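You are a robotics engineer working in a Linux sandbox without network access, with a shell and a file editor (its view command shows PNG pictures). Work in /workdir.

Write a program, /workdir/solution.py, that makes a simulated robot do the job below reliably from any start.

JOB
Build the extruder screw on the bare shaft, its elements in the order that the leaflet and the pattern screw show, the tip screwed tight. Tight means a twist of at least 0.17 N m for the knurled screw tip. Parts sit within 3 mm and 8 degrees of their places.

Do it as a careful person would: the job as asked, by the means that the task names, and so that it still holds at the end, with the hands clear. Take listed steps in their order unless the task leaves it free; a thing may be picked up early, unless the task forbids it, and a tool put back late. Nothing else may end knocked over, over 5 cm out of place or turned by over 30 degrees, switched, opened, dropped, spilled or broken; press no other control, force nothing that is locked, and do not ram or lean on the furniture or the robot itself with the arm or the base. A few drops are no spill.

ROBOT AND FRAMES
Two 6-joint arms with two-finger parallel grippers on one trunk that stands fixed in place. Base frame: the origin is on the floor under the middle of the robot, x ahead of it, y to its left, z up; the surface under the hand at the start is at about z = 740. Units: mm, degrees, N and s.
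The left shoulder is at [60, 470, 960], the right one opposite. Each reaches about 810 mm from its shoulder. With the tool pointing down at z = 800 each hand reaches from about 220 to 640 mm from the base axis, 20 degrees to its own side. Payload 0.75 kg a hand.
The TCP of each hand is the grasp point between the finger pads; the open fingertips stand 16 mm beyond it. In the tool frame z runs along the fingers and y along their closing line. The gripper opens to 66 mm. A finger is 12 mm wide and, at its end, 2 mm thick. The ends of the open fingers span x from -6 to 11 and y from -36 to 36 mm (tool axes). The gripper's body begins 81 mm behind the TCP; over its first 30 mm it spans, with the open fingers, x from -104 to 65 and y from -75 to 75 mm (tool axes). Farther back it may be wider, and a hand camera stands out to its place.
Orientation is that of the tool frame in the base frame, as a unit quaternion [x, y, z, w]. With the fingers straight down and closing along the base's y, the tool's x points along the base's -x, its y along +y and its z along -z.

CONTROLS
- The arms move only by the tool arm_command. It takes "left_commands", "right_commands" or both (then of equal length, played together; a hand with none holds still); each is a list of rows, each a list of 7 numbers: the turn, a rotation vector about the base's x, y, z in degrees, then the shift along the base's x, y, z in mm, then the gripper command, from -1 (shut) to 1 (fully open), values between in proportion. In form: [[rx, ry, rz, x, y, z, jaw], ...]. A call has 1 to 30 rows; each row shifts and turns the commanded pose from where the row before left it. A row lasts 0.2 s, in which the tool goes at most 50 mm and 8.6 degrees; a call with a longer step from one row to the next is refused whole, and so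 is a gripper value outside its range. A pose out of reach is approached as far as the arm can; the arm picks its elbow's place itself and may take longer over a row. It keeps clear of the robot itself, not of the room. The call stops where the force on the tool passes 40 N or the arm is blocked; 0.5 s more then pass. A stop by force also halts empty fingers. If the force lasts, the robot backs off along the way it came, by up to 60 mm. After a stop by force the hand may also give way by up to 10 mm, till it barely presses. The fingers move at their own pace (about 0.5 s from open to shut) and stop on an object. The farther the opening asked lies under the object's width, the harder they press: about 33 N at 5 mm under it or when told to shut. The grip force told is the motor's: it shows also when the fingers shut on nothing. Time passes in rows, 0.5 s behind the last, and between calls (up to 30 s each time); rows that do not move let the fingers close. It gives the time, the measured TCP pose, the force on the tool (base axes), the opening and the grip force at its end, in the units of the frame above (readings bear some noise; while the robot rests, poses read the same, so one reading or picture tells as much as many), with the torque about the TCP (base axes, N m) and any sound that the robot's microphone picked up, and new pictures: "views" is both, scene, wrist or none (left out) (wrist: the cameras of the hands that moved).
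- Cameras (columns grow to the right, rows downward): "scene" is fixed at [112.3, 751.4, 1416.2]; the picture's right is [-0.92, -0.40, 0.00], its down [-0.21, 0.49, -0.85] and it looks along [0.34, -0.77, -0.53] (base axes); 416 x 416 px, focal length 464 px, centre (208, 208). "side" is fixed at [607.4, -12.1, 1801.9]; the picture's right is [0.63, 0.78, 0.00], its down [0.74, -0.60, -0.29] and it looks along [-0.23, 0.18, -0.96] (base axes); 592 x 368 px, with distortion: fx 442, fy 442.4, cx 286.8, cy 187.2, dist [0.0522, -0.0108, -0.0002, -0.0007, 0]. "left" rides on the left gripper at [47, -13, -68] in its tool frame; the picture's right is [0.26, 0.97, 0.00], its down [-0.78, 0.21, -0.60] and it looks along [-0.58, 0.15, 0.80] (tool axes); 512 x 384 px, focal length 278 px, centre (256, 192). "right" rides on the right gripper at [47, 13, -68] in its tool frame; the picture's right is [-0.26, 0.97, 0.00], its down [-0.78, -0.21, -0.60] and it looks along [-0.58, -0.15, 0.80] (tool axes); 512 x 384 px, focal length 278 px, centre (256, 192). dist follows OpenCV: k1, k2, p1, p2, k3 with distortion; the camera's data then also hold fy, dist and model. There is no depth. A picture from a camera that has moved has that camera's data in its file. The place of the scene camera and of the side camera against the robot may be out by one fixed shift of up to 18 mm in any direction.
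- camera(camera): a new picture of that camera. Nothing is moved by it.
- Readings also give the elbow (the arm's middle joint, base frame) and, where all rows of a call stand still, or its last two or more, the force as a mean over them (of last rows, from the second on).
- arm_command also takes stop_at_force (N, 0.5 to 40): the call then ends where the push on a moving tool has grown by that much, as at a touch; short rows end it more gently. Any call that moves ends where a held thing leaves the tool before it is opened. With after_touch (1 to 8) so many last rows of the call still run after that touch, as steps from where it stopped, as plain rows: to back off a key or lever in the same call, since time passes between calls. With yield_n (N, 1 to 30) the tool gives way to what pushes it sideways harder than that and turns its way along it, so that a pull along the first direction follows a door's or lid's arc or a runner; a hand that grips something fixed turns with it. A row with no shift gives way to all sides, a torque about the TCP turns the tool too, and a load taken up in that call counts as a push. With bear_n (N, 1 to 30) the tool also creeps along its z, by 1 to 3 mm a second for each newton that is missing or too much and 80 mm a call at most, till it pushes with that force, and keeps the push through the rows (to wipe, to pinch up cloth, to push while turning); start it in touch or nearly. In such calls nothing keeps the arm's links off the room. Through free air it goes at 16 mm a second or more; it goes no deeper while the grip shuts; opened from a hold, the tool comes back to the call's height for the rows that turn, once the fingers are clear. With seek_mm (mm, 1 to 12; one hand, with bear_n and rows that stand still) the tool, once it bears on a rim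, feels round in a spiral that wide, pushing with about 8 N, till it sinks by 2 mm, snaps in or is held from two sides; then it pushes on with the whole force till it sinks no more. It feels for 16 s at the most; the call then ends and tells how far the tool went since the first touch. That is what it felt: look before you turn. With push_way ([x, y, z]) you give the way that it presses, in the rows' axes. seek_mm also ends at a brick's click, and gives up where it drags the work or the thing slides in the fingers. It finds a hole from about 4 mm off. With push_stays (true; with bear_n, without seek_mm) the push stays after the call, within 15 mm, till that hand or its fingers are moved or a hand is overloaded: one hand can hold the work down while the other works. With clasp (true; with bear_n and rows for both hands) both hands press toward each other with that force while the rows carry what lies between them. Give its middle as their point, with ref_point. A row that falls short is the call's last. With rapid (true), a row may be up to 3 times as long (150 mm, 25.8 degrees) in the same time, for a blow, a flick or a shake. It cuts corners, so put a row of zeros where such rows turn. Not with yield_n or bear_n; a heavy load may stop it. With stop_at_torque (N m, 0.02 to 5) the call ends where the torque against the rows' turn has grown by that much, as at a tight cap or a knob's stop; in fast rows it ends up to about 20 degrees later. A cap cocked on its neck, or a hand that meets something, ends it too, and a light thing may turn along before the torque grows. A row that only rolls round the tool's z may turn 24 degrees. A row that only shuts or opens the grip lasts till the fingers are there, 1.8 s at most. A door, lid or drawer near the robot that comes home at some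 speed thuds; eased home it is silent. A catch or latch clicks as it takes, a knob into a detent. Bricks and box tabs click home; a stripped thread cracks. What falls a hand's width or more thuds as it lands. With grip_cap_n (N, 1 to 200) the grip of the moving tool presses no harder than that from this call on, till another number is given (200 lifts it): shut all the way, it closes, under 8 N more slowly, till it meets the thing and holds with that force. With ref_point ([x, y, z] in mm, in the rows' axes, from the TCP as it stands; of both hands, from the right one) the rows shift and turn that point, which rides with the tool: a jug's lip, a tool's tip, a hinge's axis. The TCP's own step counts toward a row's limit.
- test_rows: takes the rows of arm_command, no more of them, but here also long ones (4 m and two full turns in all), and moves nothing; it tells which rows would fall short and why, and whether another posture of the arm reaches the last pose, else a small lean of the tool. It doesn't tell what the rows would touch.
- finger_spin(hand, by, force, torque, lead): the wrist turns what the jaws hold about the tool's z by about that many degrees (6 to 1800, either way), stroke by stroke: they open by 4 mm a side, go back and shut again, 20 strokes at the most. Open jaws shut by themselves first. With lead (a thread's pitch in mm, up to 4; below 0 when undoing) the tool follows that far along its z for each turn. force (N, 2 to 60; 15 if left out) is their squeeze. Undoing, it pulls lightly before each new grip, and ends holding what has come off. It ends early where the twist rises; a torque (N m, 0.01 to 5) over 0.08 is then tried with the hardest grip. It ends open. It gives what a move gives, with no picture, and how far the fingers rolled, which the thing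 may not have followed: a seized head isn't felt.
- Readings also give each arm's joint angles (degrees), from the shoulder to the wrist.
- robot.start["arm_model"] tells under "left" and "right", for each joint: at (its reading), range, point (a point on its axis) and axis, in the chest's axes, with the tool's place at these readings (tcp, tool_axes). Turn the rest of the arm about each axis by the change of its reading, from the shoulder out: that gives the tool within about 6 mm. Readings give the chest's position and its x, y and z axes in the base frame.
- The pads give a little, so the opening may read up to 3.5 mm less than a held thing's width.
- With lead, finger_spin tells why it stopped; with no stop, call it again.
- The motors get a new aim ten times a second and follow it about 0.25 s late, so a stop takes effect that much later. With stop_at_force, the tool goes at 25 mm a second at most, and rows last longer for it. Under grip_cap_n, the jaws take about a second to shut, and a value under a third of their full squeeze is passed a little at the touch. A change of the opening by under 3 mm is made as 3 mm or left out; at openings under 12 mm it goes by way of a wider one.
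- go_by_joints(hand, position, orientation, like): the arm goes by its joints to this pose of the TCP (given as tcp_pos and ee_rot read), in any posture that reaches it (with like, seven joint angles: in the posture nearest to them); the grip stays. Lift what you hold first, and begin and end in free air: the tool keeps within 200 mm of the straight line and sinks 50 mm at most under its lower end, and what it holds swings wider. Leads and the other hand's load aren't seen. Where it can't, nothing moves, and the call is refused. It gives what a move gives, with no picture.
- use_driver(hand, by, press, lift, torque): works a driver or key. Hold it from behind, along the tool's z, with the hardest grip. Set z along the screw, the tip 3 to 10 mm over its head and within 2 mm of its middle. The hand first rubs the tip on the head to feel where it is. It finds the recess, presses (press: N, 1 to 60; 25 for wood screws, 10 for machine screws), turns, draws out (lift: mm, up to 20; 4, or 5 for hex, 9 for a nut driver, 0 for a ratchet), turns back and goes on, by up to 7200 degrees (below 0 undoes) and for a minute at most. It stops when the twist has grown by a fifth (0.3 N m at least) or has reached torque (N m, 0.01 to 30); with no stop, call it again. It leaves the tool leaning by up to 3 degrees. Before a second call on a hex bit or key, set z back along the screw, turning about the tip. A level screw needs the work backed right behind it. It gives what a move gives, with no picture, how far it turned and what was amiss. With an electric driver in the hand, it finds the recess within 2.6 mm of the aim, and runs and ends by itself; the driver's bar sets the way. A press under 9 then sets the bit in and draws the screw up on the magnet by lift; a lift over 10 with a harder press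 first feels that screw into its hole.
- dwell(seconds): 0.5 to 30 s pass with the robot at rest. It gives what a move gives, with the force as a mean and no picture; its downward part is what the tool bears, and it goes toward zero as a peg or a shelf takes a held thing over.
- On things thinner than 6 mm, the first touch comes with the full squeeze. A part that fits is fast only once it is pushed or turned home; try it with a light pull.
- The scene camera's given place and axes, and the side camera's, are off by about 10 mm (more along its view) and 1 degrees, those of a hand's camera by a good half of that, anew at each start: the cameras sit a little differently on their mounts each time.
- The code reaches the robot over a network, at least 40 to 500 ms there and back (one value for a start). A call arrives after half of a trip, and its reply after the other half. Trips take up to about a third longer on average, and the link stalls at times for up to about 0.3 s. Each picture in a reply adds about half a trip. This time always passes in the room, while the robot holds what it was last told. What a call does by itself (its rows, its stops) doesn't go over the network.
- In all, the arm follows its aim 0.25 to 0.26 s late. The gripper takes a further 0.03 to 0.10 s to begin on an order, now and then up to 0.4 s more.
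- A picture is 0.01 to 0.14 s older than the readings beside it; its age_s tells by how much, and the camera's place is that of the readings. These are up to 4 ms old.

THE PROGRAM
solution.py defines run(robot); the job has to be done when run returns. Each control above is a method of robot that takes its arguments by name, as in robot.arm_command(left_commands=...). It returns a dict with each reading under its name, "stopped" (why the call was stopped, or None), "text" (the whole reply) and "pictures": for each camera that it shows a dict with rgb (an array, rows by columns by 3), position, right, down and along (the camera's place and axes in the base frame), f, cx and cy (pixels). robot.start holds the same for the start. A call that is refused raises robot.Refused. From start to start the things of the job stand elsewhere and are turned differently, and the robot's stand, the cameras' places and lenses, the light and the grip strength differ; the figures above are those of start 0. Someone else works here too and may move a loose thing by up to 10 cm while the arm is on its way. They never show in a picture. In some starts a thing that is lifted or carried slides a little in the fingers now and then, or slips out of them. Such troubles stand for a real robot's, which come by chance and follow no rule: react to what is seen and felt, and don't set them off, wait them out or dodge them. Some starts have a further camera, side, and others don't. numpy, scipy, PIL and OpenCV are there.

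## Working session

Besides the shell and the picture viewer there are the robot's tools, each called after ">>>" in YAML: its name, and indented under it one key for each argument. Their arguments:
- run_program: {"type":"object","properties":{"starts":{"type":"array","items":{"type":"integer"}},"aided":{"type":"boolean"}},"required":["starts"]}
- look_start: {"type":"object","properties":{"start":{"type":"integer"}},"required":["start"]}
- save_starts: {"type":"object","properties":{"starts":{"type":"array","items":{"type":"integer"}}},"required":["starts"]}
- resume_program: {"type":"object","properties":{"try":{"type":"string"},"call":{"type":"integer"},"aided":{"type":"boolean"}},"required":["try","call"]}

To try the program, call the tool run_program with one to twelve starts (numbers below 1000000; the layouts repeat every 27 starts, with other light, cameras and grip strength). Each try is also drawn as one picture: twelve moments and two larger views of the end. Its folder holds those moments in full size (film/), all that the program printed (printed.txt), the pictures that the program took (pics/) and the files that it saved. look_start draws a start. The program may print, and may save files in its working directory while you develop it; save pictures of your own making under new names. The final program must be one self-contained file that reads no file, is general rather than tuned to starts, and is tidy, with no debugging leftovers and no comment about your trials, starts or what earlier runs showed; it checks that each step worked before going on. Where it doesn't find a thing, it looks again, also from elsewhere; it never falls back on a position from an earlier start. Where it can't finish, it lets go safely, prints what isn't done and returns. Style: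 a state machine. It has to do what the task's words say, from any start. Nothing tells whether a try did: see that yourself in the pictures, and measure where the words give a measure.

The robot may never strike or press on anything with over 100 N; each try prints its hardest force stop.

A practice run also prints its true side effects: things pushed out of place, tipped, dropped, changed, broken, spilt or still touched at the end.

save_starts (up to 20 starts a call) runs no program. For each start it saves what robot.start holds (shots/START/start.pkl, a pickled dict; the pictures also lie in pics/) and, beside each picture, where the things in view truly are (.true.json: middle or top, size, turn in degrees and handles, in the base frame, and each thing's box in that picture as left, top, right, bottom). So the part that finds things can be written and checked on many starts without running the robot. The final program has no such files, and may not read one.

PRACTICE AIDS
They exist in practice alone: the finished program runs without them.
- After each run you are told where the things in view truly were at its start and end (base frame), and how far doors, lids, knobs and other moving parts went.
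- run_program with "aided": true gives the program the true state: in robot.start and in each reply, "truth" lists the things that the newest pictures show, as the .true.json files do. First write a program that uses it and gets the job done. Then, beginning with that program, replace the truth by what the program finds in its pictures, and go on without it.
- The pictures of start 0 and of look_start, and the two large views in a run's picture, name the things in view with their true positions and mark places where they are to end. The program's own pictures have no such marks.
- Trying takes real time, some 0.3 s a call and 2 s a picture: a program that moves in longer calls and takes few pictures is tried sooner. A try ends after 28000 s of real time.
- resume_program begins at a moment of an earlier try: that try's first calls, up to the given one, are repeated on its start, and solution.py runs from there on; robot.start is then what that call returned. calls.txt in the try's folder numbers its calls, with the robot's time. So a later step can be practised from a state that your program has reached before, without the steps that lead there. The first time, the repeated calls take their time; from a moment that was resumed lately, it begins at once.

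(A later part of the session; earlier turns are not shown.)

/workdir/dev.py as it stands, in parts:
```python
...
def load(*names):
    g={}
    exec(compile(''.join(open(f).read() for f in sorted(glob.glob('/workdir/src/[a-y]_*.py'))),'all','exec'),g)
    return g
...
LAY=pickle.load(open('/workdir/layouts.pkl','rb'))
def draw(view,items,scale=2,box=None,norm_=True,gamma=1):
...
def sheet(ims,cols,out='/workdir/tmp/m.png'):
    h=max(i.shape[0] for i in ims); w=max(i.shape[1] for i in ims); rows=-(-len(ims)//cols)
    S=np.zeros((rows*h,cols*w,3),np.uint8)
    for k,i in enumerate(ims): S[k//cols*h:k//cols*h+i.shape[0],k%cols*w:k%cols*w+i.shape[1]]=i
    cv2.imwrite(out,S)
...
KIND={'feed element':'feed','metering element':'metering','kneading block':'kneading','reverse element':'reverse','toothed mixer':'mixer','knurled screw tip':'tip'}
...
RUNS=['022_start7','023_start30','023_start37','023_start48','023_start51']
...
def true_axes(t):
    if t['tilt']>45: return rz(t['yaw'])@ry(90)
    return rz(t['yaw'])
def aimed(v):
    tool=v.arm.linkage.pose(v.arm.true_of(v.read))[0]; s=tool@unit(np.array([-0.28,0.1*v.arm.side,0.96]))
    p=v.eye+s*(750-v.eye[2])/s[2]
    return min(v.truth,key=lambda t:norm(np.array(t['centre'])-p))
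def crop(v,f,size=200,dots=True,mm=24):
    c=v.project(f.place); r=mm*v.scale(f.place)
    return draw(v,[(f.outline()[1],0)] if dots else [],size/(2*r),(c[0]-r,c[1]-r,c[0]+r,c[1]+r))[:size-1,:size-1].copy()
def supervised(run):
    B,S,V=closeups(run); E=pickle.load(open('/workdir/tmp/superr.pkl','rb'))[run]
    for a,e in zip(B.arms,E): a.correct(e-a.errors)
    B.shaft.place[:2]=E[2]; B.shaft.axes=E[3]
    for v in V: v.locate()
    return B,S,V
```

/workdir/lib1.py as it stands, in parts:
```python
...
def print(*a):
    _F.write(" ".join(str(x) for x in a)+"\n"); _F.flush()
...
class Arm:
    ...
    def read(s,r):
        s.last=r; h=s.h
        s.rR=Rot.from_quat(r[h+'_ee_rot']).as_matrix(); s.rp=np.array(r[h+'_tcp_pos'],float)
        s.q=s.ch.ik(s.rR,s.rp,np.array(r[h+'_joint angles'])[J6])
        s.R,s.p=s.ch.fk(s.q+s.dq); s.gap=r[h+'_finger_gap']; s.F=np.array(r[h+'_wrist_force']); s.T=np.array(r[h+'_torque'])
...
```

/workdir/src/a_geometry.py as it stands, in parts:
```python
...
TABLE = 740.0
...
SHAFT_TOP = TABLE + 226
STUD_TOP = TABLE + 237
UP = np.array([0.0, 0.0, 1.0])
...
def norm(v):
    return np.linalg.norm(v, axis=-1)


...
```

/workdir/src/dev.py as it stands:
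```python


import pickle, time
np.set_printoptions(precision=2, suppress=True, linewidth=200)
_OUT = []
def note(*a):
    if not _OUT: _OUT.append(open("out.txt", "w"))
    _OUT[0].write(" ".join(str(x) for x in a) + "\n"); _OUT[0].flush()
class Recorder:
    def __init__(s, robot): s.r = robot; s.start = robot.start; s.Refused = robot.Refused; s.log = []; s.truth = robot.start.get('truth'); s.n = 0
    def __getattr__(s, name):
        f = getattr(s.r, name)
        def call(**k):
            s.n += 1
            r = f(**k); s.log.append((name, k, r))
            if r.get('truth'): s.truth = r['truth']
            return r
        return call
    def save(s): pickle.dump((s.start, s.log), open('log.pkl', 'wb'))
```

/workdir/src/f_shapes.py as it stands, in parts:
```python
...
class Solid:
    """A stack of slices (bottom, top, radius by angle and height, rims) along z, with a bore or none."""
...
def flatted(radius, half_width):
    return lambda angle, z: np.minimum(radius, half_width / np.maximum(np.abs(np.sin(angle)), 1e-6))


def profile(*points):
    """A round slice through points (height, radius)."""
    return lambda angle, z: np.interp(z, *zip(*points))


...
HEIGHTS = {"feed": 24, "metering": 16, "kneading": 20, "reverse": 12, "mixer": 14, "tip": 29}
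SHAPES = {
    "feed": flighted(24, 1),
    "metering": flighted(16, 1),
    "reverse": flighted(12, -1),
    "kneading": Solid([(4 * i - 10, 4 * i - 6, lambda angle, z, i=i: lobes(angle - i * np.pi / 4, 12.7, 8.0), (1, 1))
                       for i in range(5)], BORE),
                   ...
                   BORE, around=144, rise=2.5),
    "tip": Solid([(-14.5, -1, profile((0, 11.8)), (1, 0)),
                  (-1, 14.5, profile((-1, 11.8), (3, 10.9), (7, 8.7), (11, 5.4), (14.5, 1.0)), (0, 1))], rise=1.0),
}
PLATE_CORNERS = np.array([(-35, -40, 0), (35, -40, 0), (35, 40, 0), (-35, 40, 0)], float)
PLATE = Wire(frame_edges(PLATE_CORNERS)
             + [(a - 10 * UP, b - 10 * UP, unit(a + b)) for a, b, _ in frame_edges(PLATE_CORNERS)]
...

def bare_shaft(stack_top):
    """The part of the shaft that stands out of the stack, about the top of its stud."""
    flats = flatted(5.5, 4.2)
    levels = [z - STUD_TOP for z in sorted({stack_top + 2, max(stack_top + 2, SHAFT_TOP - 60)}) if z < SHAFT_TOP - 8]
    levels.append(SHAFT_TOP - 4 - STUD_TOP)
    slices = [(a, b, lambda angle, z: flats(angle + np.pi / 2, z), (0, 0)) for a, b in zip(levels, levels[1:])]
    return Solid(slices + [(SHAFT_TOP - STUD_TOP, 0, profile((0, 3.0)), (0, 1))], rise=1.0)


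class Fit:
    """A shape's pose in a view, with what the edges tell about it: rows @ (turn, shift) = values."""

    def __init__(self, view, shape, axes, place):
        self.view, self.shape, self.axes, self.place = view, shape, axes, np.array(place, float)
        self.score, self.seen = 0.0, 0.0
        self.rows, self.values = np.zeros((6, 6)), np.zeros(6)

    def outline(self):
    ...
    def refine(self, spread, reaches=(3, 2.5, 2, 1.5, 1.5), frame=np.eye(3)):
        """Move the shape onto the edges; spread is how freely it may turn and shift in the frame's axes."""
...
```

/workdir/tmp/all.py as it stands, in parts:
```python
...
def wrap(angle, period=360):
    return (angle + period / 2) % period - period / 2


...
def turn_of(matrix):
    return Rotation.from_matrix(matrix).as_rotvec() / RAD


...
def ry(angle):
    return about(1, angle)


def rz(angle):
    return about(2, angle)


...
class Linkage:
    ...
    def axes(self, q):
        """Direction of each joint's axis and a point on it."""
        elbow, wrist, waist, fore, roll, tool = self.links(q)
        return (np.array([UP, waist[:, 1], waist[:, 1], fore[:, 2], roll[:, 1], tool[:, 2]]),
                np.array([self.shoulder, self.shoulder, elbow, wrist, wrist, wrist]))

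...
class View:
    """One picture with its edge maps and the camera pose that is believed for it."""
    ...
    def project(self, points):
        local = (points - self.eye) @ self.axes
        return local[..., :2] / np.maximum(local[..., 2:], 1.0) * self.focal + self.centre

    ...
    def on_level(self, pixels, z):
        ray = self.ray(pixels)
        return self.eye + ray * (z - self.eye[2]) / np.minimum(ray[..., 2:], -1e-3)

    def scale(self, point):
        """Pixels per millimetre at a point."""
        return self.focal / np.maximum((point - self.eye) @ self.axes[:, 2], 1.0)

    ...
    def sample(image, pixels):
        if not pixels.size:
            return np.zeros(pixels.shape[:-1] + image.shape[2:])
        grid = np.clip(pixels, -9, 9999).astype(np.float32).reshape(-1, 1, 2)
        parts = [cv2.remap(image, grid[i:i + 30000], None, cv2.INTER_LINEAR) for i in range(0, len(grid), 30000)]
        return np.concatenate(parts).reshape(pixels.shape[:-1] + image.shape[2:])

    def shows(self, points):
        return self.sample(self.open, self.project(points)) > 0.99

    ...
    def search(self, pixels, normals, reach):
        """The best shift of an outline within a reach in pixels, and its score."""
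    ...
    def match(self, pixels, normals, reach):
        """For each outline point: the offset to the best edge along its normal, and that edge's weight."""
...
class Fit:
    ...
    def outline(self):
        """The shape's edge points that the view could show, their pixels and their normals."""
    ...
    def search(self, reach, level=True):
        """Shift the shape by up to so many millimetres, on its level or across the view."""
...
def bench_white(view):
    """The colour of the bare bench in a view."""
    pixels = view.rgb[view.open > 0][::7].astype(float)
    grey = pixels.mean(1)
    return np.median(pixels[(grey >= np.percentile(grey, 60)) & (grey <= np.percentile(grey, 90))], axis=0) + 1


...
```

View /workdir/tmp/m.png

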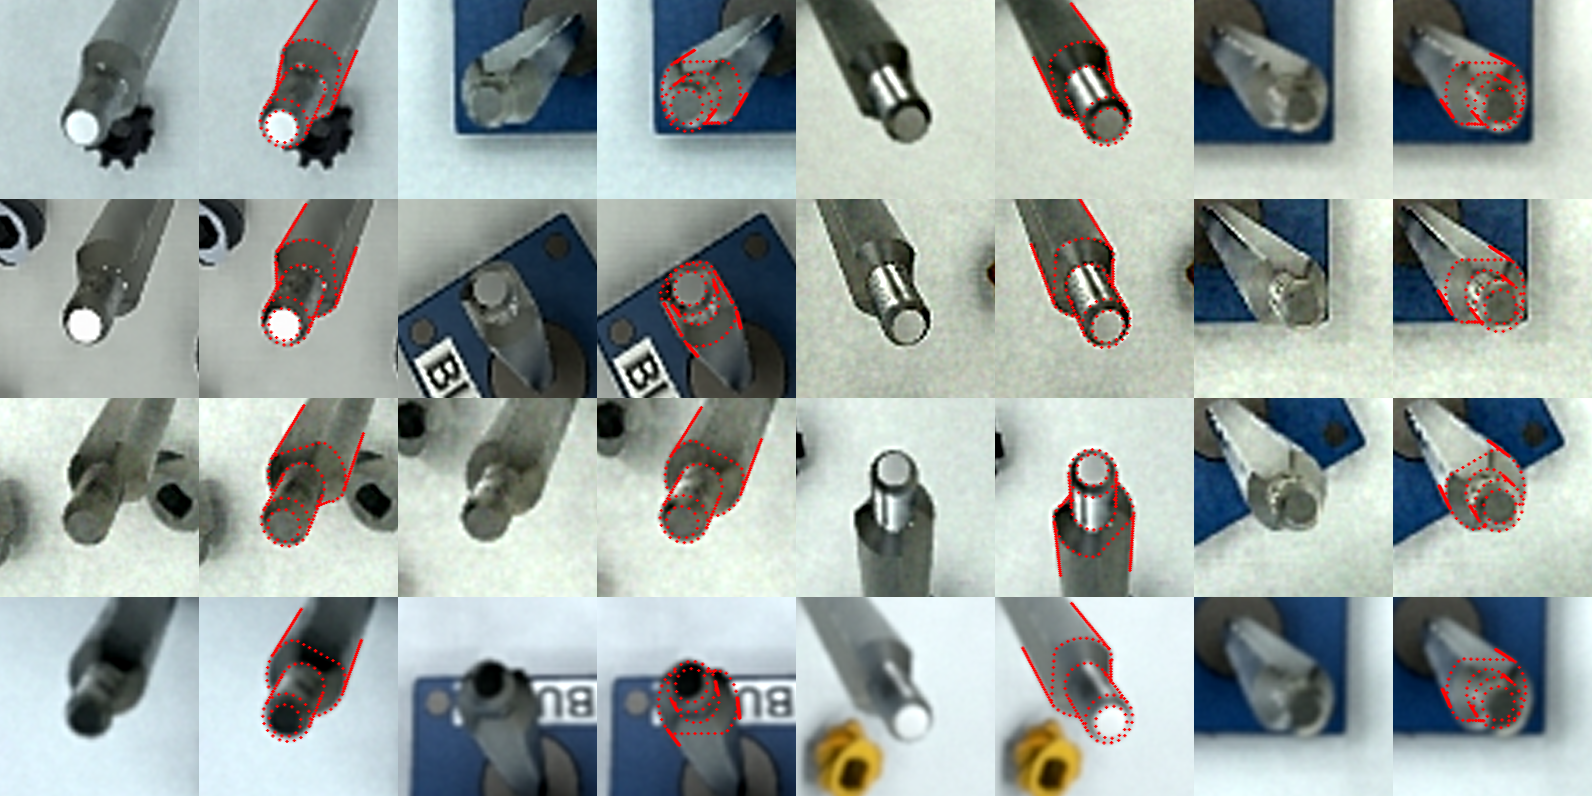

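```bash
cd /workdir && python - <<'E'
s=open('src/f_shapes.py').read()
a=s.index("def bare_shaft"); b=s.index("class Fit")
s=s[:a]+'''def bare_shaft(stack_top):
    """The part of the shaft that stands out of the stack, about the top of its stud."""
    def section(angle, z):
        return np.minimum(flatted(5.45, 4.0)(angle + np.pi / 2, z), np.interp(z, [-16, -13], [5.45, 2.6]))

    low = stack_top + 2 - STUD_TOP
    slices = [(max(low, -13), -1, profile((0, 3.0)), (0, 1)), (-1, 0, profile((-1, 3.0), (0, 2.0)), (0, 1))]
    if low < -18:
        slices = [(max(low, -70), -16, section, (0, 1)), (-16, -13, section, (0, 0))] + slices
    return Solid(slices, rise=1.3)


'''+s[b:]
open('src/f_shapes.py','w').write(s)
s=open('src/a_geometry.py').read()
s=s.replace("STUD_TOP = TABLE + 237","STUD_TOP = TABLE + 236")
open('src/a_geometry.py','w').write(s)
E
cat > tmp/k.py <<'E'
from dev import *
data=[]
for run in RUNS:
  B,S,V=supervised(run)
  for v in V[:24]:
    for t in v.truth:
      c=np.array(t['centre'])
      if KIND[t['name']]=='tip' and norm(c-v.eye)<220 and v.shows(c): data.append((v,true_axes(t),c))
print(len(data))
def build(R,ch,j,r0,r1,r2,r3,top,b):
    og=profile((j,r0),(4.5,r1),(10.5,r2),(top,r3))
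    return Solid([(-14.5,j,profile((-14.5,R-ch),(-14.5+ch,R)),(1,1)),(j,top,og,(0,0))],lambda a,z: b+0*a,rise=1.0)
def mk(p):
    s=build(*p); keep=~((s.rims[:,2]>10)&(np.hypot(s.rims[:,0],s.rims[:,1])<5)); s.rims,s.tangents=s.rims[keep],s.tangents[keep]; s.hole[:]=-1; return s
def ev(p):
    sh=mk(p); s=[]
    for v,ax,pl in data:
        f=Fit(v,sh,ax,pl).refine([.3,.3,1,.7,.7,.3],(3,2,1.5)); s.append(f.score)
    return np.mean(s)
p=np.array([12.4,.7,-1.5,12,10.3,6.3,2,14.5,3]); st=np.array([.3,.3,.4,.3,.4,.4,.5,.4,.2]); best=ev(p); print(best)
for rep in range(7):
  for i in range(9):
    for s in (1,-1):
        q=p.copy(); q[i]+=s*st[i]*(1 if rep<5 else .5); e=ev(q)
        if e>best: best=e; p=q; break
  print(p,best)
sh=mk(p); ims=[]
for v,ax,pl in data[:12]:
    f=Fit(v,sh,ax,pl).refine([.3,.3,1,.7,.7,.3],(3,2,1.5)); print(f.place-pl,f.score)
    ims+=[crop(v,f,260,False,20),crop(v,f,260,True,20)]
sheet(ims,6)
E
time ./py tmp/k.py
```

```text
17
0.38142358589602354
[12.4  0.7 -1.1 12.3 10.7  6.7  1.5 14.1  3. ] 0.40685498965202305
[12.4  0.7 -1.1 12.6 10.7  6.7  1.5 14.1  3. ] 0.408037373048653
[12.4  0.7 -1.1 12.6 10.7  6.7  1.5 14.1  3. ] 0.408037373048653
[12.4  0.7 -1.1 12.6 10.7  6.7  1.5 14.1  3. ] 0.408037373048653
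[12.4  0.7 -1.1 12.6 10.7  6.7  1.5 14.1  3. ] 0.408037373048653
[12.4   0.7  -0.9  12.6  10.5   6.9   1.75 14.1   2.9 ] 0.4138458208695702
[12.4   0.7  -0.9  12.75 10.5   6.9   1.75 14.1   3.  ] 0.4139179678867425
[ 0.52  0.15 -0.02] 0.5107598762354257
[ 0.44  0.33 -0.  ] 0.25314154751022094
[ 0.68  0.3  -0.08] 0.40460128106169396
[ 0.65  0.11 -0.22] 0.484370248903007
[0.   0.6  0.19] 0.4867414929507625
[ 0.24  0.39 -0.04] 0.2632215000116709
[-0.32  0.55  0.01] 0.5335019251009846
[-0.28 -0.15 -0.05] 0.24663111058725154
[-0.41  0.43 -0.17] 0.44949050872670127
[-0.02  0.11 -0.01] 0.3575538524446218
[ 0.04  0.27 -0.05] 0.3371504585553838
[ 0.23 -0.32 -0.01] 0.31634540866820166
real	0m11.291s
user	0m10.671s
sys	0m0.572s
```

View /workdir/tmp/m.png

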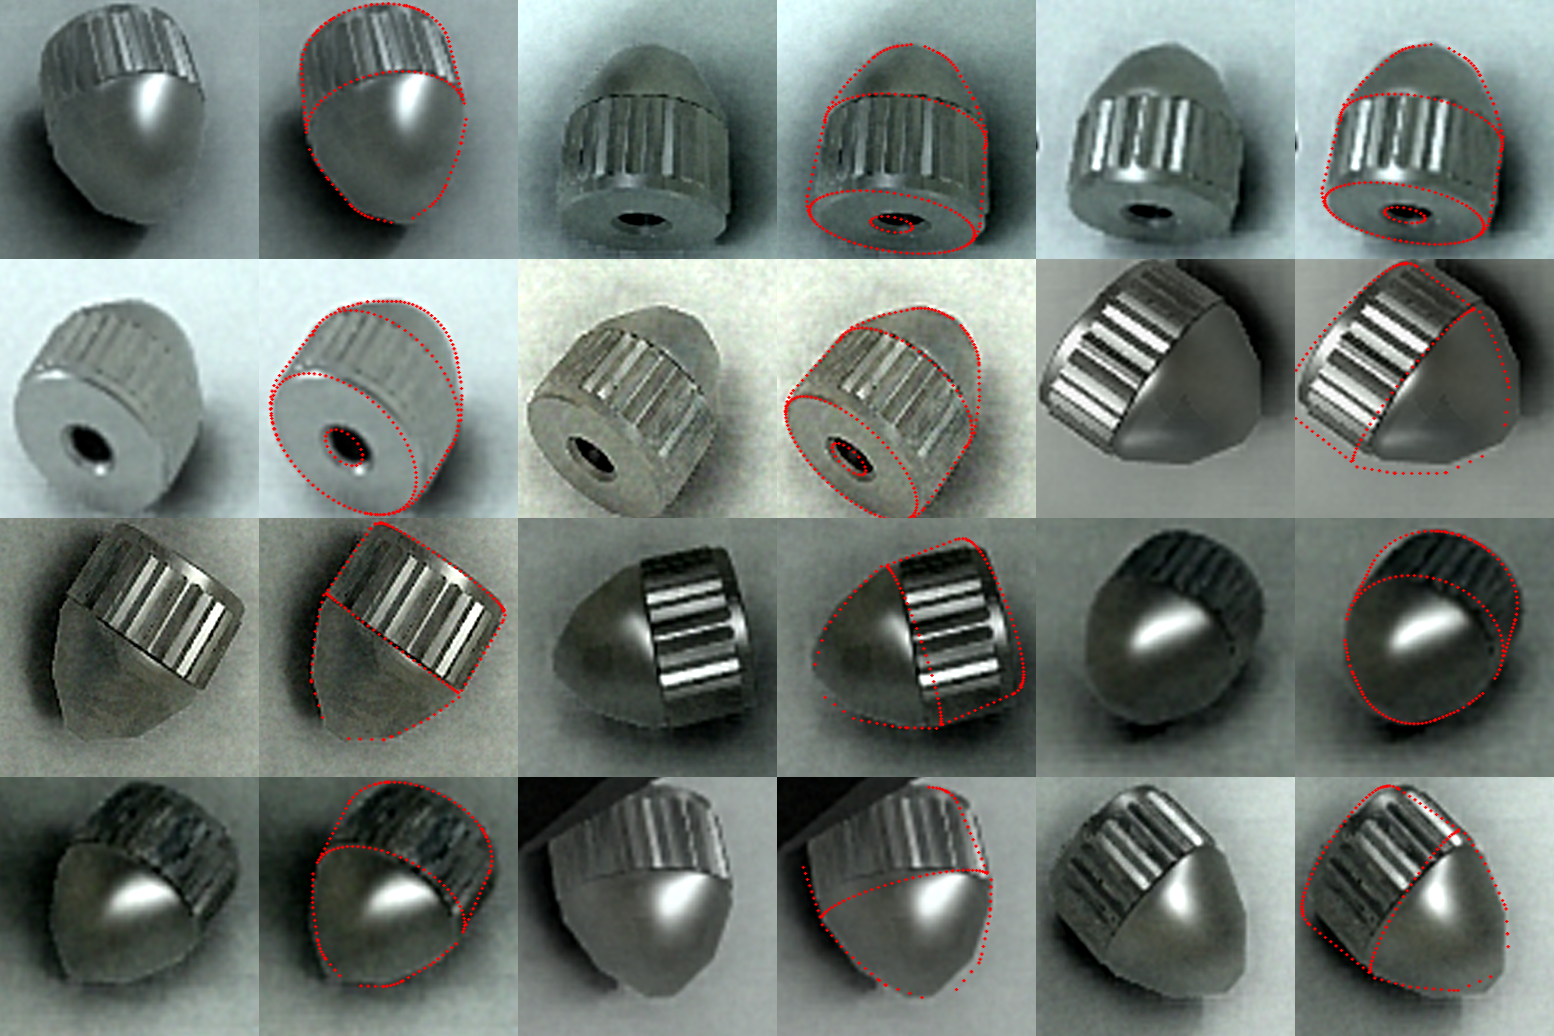

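```bash
cd /workdir && cat > tmp/k.py <<'E'
from dev import *
data=[]
for run in RUNS:
  B,S,V=supervised(run)
  for v in V[:24]:
    for t in v.truth:
      c=np.array(t['centre'])
      if KIND[t['name']]=='tip' and norm(c-v.eye)<220 and v.shows(c): data.append([v,true_axes(t),c,true_axes(t),c])
def build(R,ch,j,r0,r1,r2,r3,top,b):
    og=profile((j,r0),(4.5,r1),(10.5,r2),(top,r3))
    return Solid([(-14.5,j,profile((-14.5,R-ch),(-14.5+ch,R)),(1,1)),(j,top,og,(0,0))],lambda a,z: b+0*a,rise=1.0)
def mk(p):
    s=build(*p); keep=~((s.rims[:,2]>10)&(np.hypot(s.rims[:,0],s.rims[:,1])<5)); s.rims,s.tangents=s.rims[keep],s.tangents[keep]; s.hole[:]=-1; return s
def ev(p):
    sh=mk(p); s=[]
    for v,ax,pl,_,_ in data:
        f=Fit(v,sh,ax,pl).refine([.3,.3,3,2,2,.3],(2,1.5,1.5)); s.append(f.score)
    return np.mean(s)
def relock(p):
    sh=mk(p)
    for d in data:
        v,_,_,ax,pl=d
        f=max((Fit(v,sh,rz(y)@ax,pl).search(3).refine([.3,.3,3,2,2,.3]) for y in range(-12,13,3)),key=lambda f:f.score); d[1:3]=f.axes,np.r_[f.place[:2],pl[2]]
p=np.array([12.2,.7,-1.3,12,10.3,6.5,2,14.5,3]); st=np.array([.3,.3,.4,.3,.4,.4,.5,.4,.2])
for rep in range(7):
  relock(p); best=ev(p)
  for i in range(9):
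    for s in (1,-1):
        q=p.copy(); q[i]+=s*st[i]*(1 if rep<4 else .5); e=ev(q)
        if e>best: best=e; p=q; break
  print(p,best)
sh=mk(p); ims=[]
for v,ax,pl,a0,p0 in data:
    f=Fit(v,sh,ax,pl).refine([.3,.3,3,2,2,.3],(2,1.5,1.5)); print((f.place-p0)@a0,round(f.score,2),turn_of(f.axes@a0.T)[2].round(1))
    ims+=[crop(v,f,260,True,20)]
sheet(ims,6)
E
time ./py tmp/k.py
```

```text
[12.5  0.7 -1.3 12.3 10.7  6.5  1.5 14.1  2.8] 0.5040506665812549
[12.5  0.7 -1.3 12.6 10.3  6.5  1.5 14.1  2.8] 0.5074219076302317
[12.5  0.7 -1.3 12.6 10.3  6.5  1.5 14.1  2.8] 0.5072933666608345
[12.5  0.7 -1.3 12.6 10.3  6.5  1.5 14.1  2.8] 0.5072933666608345
[12.35  0.55 -1.1  12.6  10.3   6.7   1.25 14.1   2.9 ] 0.5154782602727331
[12.35  0.55 -0.9  12.75 10.5   6.7   1.5  14.3   2.9 ] 0.5214350150189828
[12.2   0.55 -0.9  12.9  10.5   6.7   1.25 14.5   2.9 ] 0.5348037050279046
[-0.07 -0.52 -0.09] 0.54 2.9
[ 0.02 -0.6   0.34] 0.4 6.6
[ 0.   -0.49 -0.17] 0.5 5.4
[-0.05 -0.27 -0.44] 0.56 6.7
[-0.15  0.89  0.54] 0.5 4.8
[0.1  2.56 1.38] 0.62 1.5
[-0.14  0.7  -0.08] 0.55 1.6
[-0.08  0.01 -0.27] 0.5 -13.5
[ 0.04 -0.13  0.89] 0.59 -9.1
[-0.05 -0.22  0.09] 0.59 -11.3
[-0.05 -0.64 -0.16] 0.57 -11.1
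[-0.05 -0.39  0.1 ] 0.53 -10.8
[ 0.03 -0.21  0.89] 0.57 3.8
[0.   0.19 1.59] 0.58 5.0
[ 0.03 -0.61  0.72] 0.56 3.6
[-0.16 -0.12 -0.3 ] 0.5 -1.6
[-0.08 -0.21  0.09] 0.44 -0.4
real	0m20.646s
user	0m20.060s
sys	0m0.535s
```

View /workdir/tmp/m.png

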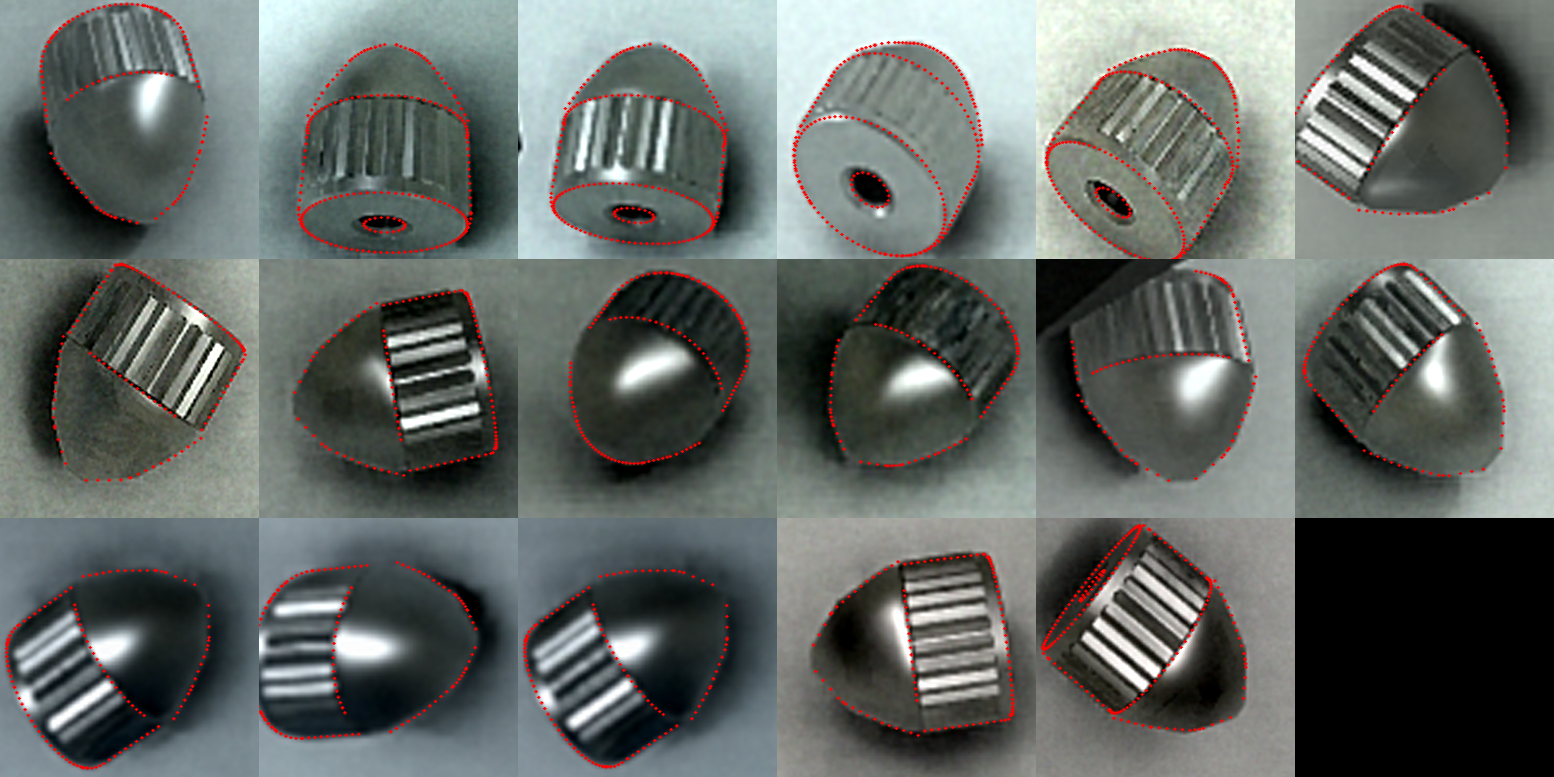

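```bash
cd /workdir && python - <<'E'
s=open('src/f_shapes.py').read()
a=s.index('    "tip": Solid'); b=s.index("}\nPLATE_CORNERS")
s=s[:a]+'''    "tip": Solid([(-14.5, -14.4, profile((0, 2.9)), (1, 0)), (-14.5, -1.1, profile((-14.5, 11.7), (-13.9, 12.3)), (1, 1)),
                  (-1.1, 14.4, profile((-1.1, 12.3), (4.5, 10.4), (10.5, 6.6), (14.4, 1.5)), (0, 0))], rise=1.0),
'''+s[b:]
open('src/f_shapes.py','w').write(s)
E
cat > tmp/k.py <<'E'
from dev import *
res=[]; rng=np.random.default_rng(0); t0=time.time()
for run in RUNS:
  B,S,V=supervised(run)
  for i,v in enumerate(V[:24]):
    t=aimed(v); k=KIND[t['name']]; c=np.array(t['centre'])+np.r_[rng.uniform(-9,9,2),0]; row={}
    for kind in SHAPES:
        poses=[rz(y)@ry(90) for y in range(0,360,12)] if kind=='tip' else [rz(y) for y in range(0,180,10)]
        z=TABLE+(12 if kind=='tip' else HEIGHTS[kind]/2)
        fits=sorted((Fit(v,SHAPES[kind],a,np.r_[c[:2],z]).search(18) for a in poses),key=lambda f:-f.score)
        s0=fits[0].score
        f=max((f.refine([.5,.5,5,2,2,1.5]) for f in fits[:3]),key=lambda f:f.score)
        pts=f.place+np.vstack([s for s,_ in f.shape.skins for s in s])[::7]*0.7@f.axes.T
        col=np.median(v.sample(v.rgb,v.project(pts)),0)/bench_white(v)
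        row[kind]=(s0,f.score,norm((f.place-t['centre'])[:2]),wrap(turn_of(f.axes@true_axes(t).T)[2],360 if kind=='tip' else 180),col)
    res.append((run,i,k,row)); v.maps=None
print((time.time()-t0)/len(res))
pickle.dump(res,open('tmp/id.pkl','wb'))
for kind in SHAPES:
    R=[r for r in res if r[2]==kind]; print(kind,len(R))
    own=np.array([r[3][kind][:4] for r in R]); print('  own s0,score,dist,yaw min',own.min(0),'max',own.max(0))
    for o in SHAPES:
        if o!=kind: d=np.array([np.array(r[3][kind][:2])-r[3][o][:2] for r in R]); print('  vs',o,'min margin',d.min(0))
    col=np.array([r[3][kind][4] for r in R]); f=np.c_[np.log(col.mean(1)),np.log(col[:,0]/col[:,1]),np.log(col[:,1]/col[:,2])]; print('  col',f.min(0),np.median(f,0),f.max(0))
E
time ./py tmp/k.py
```

```text
0.5258804460366567
feed 30
  own s0,score,dist,yaw min [ 0.11  0.46  0.09 -2.41] max [0.29 0.72 1.28 2.12]
  vs metering min margin [-0.07  0.05]
  vs reverse min margin [-0.06  0.11]
  vs kneading min margin [-0.02  0.16]
  vs mixer min margin [0.04 0.29]
  vs tip min margin [-0.02  0.16]
  col [-0.95 -0.04 -0.  ] [-0.58 -0.01  0.02] [0.17 0.02 0.05]
metering 40
  own s0,score,dist,yaw min [ 0.11  0.5   0.09 -2.87] max [0.37 0.82 1.45 1.69]
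  vs feed min margin [-0.09  0.01]
  vs reverse min margin [-0.01  0.08]
  vs kneading min margin [-0.03  0.12]
  vs mixer min margin [0.03 0.33]
  vs tip min margin [-0.03  0.2 ]
  col [-1.74 -0.11 -0.1 ] [-1.34 -0.05 -0.05] [-0.43 -0.03 -0.01]
reverse 10
  own s0,score,dist,yaw min [  0.1    0.54   0.26 -52.74] max [0.32 0.76 1.51 1.76]
  vs feed min margin [ 0.01 -0.03]
  vs metering min margin [0.   0.07]
  vs kneading min margin [0.04 0.26]
  vs mixer min margin [0.04 0.36]
  vs tip min margin [-0.01 -0.1 ]
  col [-inf  nan  nan] [-1.5  nan  nan] [-0.62   nan   nan]
kneading 20
  own s0,score,dist,yaw min [ 0.08  0.5   0.02 -0.48] max [0.26 0.66 1.45 1.01]
  vs feed min margin [-0.01  0.07]
  vs metering min margin [-0.04 -0.  ]
  vs reverse min margin [-0.01  0.09]
  vs mixer min margin [0.02 0.27]
  vs tip min margin [-0.02  0.22]
  col [-1.34  0.13  0.67] [-0.93  0.3   1.28] [-0.13  0.44  2.23]
mixer 10
  own s0,score,dist,yaw min [ 0.21  0.52  0.3  -0.87] max [ 0.37  0.63  0.91 44.57]
  vs feed min margin [0.11 0.29]
  vs metering min margin [0.1  0.21]
  vs reverse min margin [0.11 0.23]
  vs kneading min margin [0.15 0.28]
  vs tip min margin [0.08 0.27]
  col [-3.23 -0.18 -0.16] [-2.8  -0.05 -0.11] [-1.88  0.02  0.02]
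tip 10
  own s0,score,dist,yaw min [  0.1    0.41   0.22 -13.87] max [0.24 0.53 0.95 6.06]
  vs feed min margin [0.02 0.16]
  vs metering min margin [0.02 0.13]
  vs reverse min margin [0.02 0.16]
  vs kneading min margin [0.04 0.2 ]
  vs mixer min margin [0.05 0.25]
  col [-0.73 -0.02  0.01] [-0.67 -0.    0.03] [-0.39  0.01  0.05]/workdir/tmp/k.py:24: RuntimeWarning: divide by zero encountered in log
  col=np.array([r[3][kind][4] for r in R]); f=np.c_[np.log(col.mean(1)),np.log(col[:,0]/col[:,1]),np.log(col[:,1]/col[:,2])]; print('  col',f.min(0),np.median(f,0),f.max(0))
/workdir/tmp/k.py:24: RuntimeWarning: invalid value encountered in divide
  col=np.array([r[3][kind][4] for r in R]); f=np.c_[np.log(col.mean(1)),np.log(col[:,0]/col[:,1]),np.log(col[:,1]/col[:,2])]; print('  col',f.min(0),np.median(f,0),f.max(0))

real	1m3.682s
user	1m2.732s
sys	0m0.800s
```

```bash
cd /workdir
cat > tmp/k.py <<'E'
from dev import *
print(type(LAY),len(LAY)); print(LAY[0] if not isinstance(LAY,dict) else LAY[list(LAY)[0]])
res=pickle.load(open('tmp/id.pkl','rb'))
for r in res:
    if r[2] in('reverse',): print(r[0],r[1],np.round(r[3]['reverse'][:4],2),np.log(r[3]['reverse'][4][0]/r[3]['reverse'][4][1]+1e-9))
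for a,b in (('feed','metering'),('metering','feed'),('metering','reverse'),('tip','feed'),('feed','tip')):
    print(a,b,np.sort([r[3][a][1]-r[3][b][1] for r in res if r[2]==a and r[1]<12])[:6])
E
./py tmp/k.py 2>/dev/null; cat shots/0/pics/000_side.true.json | python -c "import json,sys; d=json.load(sys.stdin); print([t['name'] for t in (d if isinstance(d,list) else d['things'])])"
```

```text
<class 'dict'> 27
[{'name': 'feed element', 'centre': [485.0, 143.0, 752.0], 'size': [25.0, 25.0, 24.0], 'yaw': -129.0, 'tilt': 0, 'foot_top_z': [740.0, 764.0], 'box': [180, 117, 196, 136]}, {'name': 'feed element', 'centre': [300.0, 29.0, 752.0], 'size': [25.0, 25.0, 24.0], 'yaw': 28.0, 'tilt': 0, 'foot_top_z': [740.0, 764.0]}, {'name': 'metering element', 'centre': [443.0, 315.0, 748.0], 'size': [25.0, 25.0, 16.0], 'yaw': -72.0, 'tilt': 0, 'foot_top_z': [740.0, 756.0], 'box': [286, 117, 303, 132]}, {'name': 'kneading block', 'centre': [337.0, 249.0, 750.0], 'size': [25.0, 25.0, 20.0], 'yaw': 27.0, 'tilt': 0, 'foot_top_z': [740.0, 760.0], 'box': [267, 34, 286, 58]}, {'name': 'kneading block', 'centre': [227.0, 26.0, 750.0], 'size': [25.0, 25.0, 20.0], 'yaw': 66.0, 'tilt': 0, 'foot_top_z': [740.0, 760.0]}, {'name': 'reverse element', 'centre': [366.0, -90.0, 746.0], 'size': [25.0, 25.0, 12.0], 'yaw': 53.0, 'tilt': 0, 'foot_top_z': [740.0, 752.0], 'box': [0, 0, 19, 7]}, {'name': 'feed element', 'centre': [403.0, -23.0, 752.0], 'size': [25.0, 25.0, 24.0], 'yaw': -144.0, 'tilt': 0, 'foot_top_z': [740.0, 764.0], 'box': [54, 32, 81, 57]}, {'name': 'metering element', 'centre': [404.0, 208.0, 748.0], 'size': [25.0, 25.0, 16.0], 'yaw': -106.0, 'tilt': 0, 'foot_top_z': [740.0, 756.0], 'box': [228, 78, 245, 96]}, {'name': 'toothed mixer', 'centre': [258.0, 171.0, 747.0], 'size': [25.0, 25.0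, 14.0], 'yaw': 8.0, 'tilt': 0, 'foot_top_z': [740.0, 754.0]}, {'name': 'metering element', 'centre': [476.0, 37.0, 748.0], 'size': [25.0, 25.0, 16.0], 'yaw': 91.0, 'tilt': 0, 'foot_top_z': [740.0, 756.0], 'box': [109, 97, 124, 102]}, {'name': 'metering element', 'centre': [533.0, 159.0, 748.0], 'size': [25.0, 25.0, 16.0], 'yaw': -173.0, 'tilt': 0, 'foot_top_z': [740.0, 756.0], 'box': [186, 143, 201, 160]}, {'name': 'knurled screw tip', 'centre': [474.0, -197.0, 752.0], 'size': [24.0, 24.0, 29.0], 'yaw': -162.0, 'tilt': 90, 'foot_top_z': [740.0, 764.0]}]
022_start7 3 [0.19 0.58 0.47 0.3 ] 0.7165400606230903
022_start7 20 [ 0.24  0.68  0.54 -0.54] 0.5579866814409912
023_start30 8 [ 0.26  0.7   0.47 -0.69] 0.7312989470056049
023_start30 15 [0.22 0.67 1.51 0.43] 0.6016640247268212
023_start37 7 [ 0.24  0.62  0.82 -0.29] 0.725199404718842
023_start37 16 [  0.32   0.54   0.43 -52.74] nan
023_start48 10 [ 0.21  0.62  0.64 -1.96] 0.7732439062507142
023_start48 13 [0.1  0.7  0.26 1.76] 0.6601476027135074
023_start51 6 [0.26 0.71 1.16 0.94] 0.8931442489219888
023_start51 17 [0.25 0.76 0.38 0.19] 0.6219858439266067
feed metering [0.13 0.14 0.15 0.17 0.17 0.18]
metering feed [0.16 0.21 0.22 0.23 0.23 0.23]
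metering reverse [0.08 0.09 0.15 0.15 0.16 0.17]
tip feed [0.18 0.21 0.21 0.23 0.31]
feed tip [0.16 0.17 0.26 0.26 0.27 0.27]
['feed element', 'feed element', 'metering element', 'kneading block', 'kneading block', 'reverse element', 'feed element', 'metering element', 'toothed mixer', 'metering element', 'metering element', 'knurled screw tip']
```

```bash
cd /workdir && cat > tmp/k.py <<'E'
from dev import *
ST={}
for L in range(27):
    ex={t['name']:(t['centre'][:2],t['yaw']) for t in LAY[L] if t['name'] not in KIND}
    st=pickle.load(open(f'shots/{L}/start.pkl','rb')); out=[]
    for cam in ('scene','side'):
        if cam in st['pictures']:
            p=st['pictures'][cam]; v=View(p); v.axes=np.array([p['right'],p['down'],p['along']]).T; v.eye=np.array(p['position'],float)
            colour=cv2.GaussianBlur(v.rgb.astype(np.float32),(0,0),.7)/bench_white(v); m=((colour[...,2]-colour[...,0])>0.2*colour[...,2]+0.06).astype(np.uint8)
            n,lab,stt,cen=cv2.connectedComponentsWithStats(cv2.dilate(m,np.ones((3,3),np.uint8)))
            out+=[(cam[1],*np.round(v.on_level(cen[i],748)[:2]).astype(int).tolist()) for i in range(1,n) if 150<stt[i,4]<3000 and 250<v.on_level(cen[i],748)[0]<800 and abs(v.on_level(cen[i],748)[1])<600]
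    print(L,ex,out)
E
./py tmp/k.py
```

```text
0 {} [('c', 728, -59), ('c', 608, -41), ('c', 422, 99), ('i', 398, 60), ('i', 578, -59)]
1 {} [('c', 684, 261), ('c', 394, 172), ('c', 571, 25), ('i', 568, 71), ('i', 569, 18), ('i', 389, 213), ('i', 392, 163)]
2 {} [('c', 758, 127), ('c', 490, 25), ('c', 666, -121), ('i', 768, 86), ('i', 670, -55), ('i', 669, -109), ('i', 495, 35)]
3 {} [('c', 613, -62), ('i', 717, -29), ('i', 569, -122), ('i', 574, -69), ('i', 395, 72), ('i', 393, 21)]
4 {} [('c', 678, -75), ('c', 382, -77), ('c', 562, -219), ('i', 585, -181)]
5 {} [('c', 607, -35), ('c', 600, -85), ('c', 434, 109), ('c', 436, 57), ('i', 452, 89), ('i', 634, -28), ('i', 613, -79)]
6 {} [('c', 741, 138), ('c', 474, -5), ('c', 646, -134), ('i', 687, -139), ('i', 506, -6)]
7 {} [('c', 670, -126), ('c', 792, -42), ('c', 492, 9), ('i', 799, -12), ('i', 683, -123), ('i', 505, 15), ('i', 496, -33)]
8 {} [('c', 543, -225), ('c', 610, -86), ('c', 369, -87), ('i', 584, -215), ('i', 403, -77)]
9 {} [('c', 396, -72), ('c', 401, -18), ('i', 414, -62), ('i', 595, -180)]
10 {} [('c', 422, -128), ('c', 476, -311), ('c', 447, -357), ('i', 458, -333), ('i', 419, -369), ('i', 432, -104), ('i', 396, -141)]
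11 {} [('c', 685, 113), ('c', 382, 5), ('c', 561, -142), ('i', 385, -13), ('i', 565, -134), ('i', 544, -184), ('i', 654, 5)]
12 {} [('c', 666, 8), ('c', 349, -28), ('c', 524, -166), ('i', 539, -149)]
13 {} [('c', 764, 61), ('c', 441, 90), ('c', 622, -56), ('i', 617, -56), ('i', 438, 87)]
14 {} [('c', 647, -191), ('c', 694, -103), ('c', 471, -54), ('i', 455, -53), ('i', 620, -158), ('i', 631, -210)]
15 {} [('c', 446, 8), ('c', 630, -133), ('i', 715, 97), ('i', 646, -128), ('i', 647, -181), ('i', 463, 17), ('i', 467, -34)]
16 {} [('c', 402, -3), ('c', 705, -28), ('c', 584, -151), ('i', 403, 23), ('i', 584, -100), ('i', 680, -59)]
17 {} [('c', 573, 53), ('c', 374, -54), ('c', 554, -203), ('i', 604, 8), ('i', 388, -25), ('i', 391, -77)]
18 {} [('c', 752, 145), ('c', 664, -108), ('c', 486, 34), ('i', 659, -81), ('i', 661, -134), ('i', 482, 61), ('i', 484, 10)]
19 {} [('c', 658, -96), ('c', 478, -9), ('c', 483, 45), ('i', 678, -114), ('i', 677, -169)]
20 {} [('c', 581, -26), ('c', 704, 93), ('c', 401, 113), ('i', 676, 141), ('i', 379, 95), ('i', 554, -47)]
21 {'leaflet': ([665.0, 265.0], -89.0)} [('c', 406, 42), ('c', 591, -118), ('i', 611, 96), ('i', 386, 56), ('i', 568, -88), ('i', 394, 6), ('i', 569, -143)]
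22 {} [('c', 406, -199), ('c', 586, -346), ('i', 383, -223), ('i', 559, -374)]
23 {} [('c', 646, -1), ('c', 791, 64), ('c', 457, 143), ('i', 628, 48), ('i', 626, -5), ('i', 446, 189), ('i', 449, 138)]
24 {} [('c', 452, -27), ('c', 626, -174), ('i', 724, 5), ('i', 609, -122), ('i', 606, -176), ('i', 429, 20), ('i', 438, -25)]
25 {} [('c', 472, -30), ('c', 661, -180), ('i', 673, -148), ('i', 773, -40), ('i', 499, -17)]
26 {} [('c', 723, -193), ('c', 410, -131), ('c', 577, -228), ('c', 585, -281), ('i', 584, -235), ('i', 686, -227)]
```

```bash
cd /workdir && cat > tmp/k.py <<'E'
from dev import *
ims=[]
for run in RUNS:
  B,S,V=supervised(run)
  for i,v in enumerate(V[:24]):
    t=aimed(v); k=KIND[t['name']]
    if k!='mixer': continue
    f=Fit(v,SHAPES[k],true_axes(t),t['centre']).search(3).refine([.5,.5,3,2,2,1.5]); sc=[]; s2=[]
    for y in (0,45,90,135):
        g=Fit(v,f.shape,f.axes@rz(y),f.place); P,px,n=g.outline(); m=norm(((P-g.place)@g.axes)[:,:2])<7.2
        o,w=v.match(px[m],n[m],1.5); sc.append((w*np.exp(-(o/1.0)**2)).mean()); s2.append(g.refine([.5,.5,1,1,1,1]).score)
    print(run,i,np.array(sc),np.array(s2))
    c=v.project(f.place); r=18*v.scale(f.place)
    ims.append(draw(v,[],200/(2*r),(c[0]-r,c[1]-r,c[0]+r,c[1]+r),gamma=0.45))
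sheet(ims,5)
E
./py tmp/k.py
```

```text
022_start7 2 [0.37 0.16 0.19 0.25] [0.53 0.48 0.5  0.51]
022_start7 21 [0.5  0.35 0.31 0.32] [0.56 0.53 0.52 0.53]
023_start30 5 [0.48 0.29 0.25 0.25] [0.56 0.53 0.52 0.52]
023_start30 18 [0.46 0.25 0.29 0.26] [0.62 0.58 0.59 0.58]
023_start37 9 [0.3  0.26 0.22 0.21] [0.54 0.54 0.53 0.53]
023_start37 14 [0.46 0.3  0.26 0.24] [0.57 0.54 0.53 0.54]
023_start48 4 [0.39 0.29 0.25 0.28] [0.54 0.51 0.5  0.51]
023_start48 19 [0.45 0.28 0.26 0.31] [0.63 0.59 0.59 0.6 ]
023_start51 4 [0.29 0.24 0.19 0.18] [0.52 0.51 0.5  0.5 ]
023_start51 19 [0.69 0.31 0.29 0.4 ] [0.58 0.52 0.52 0.53]
```

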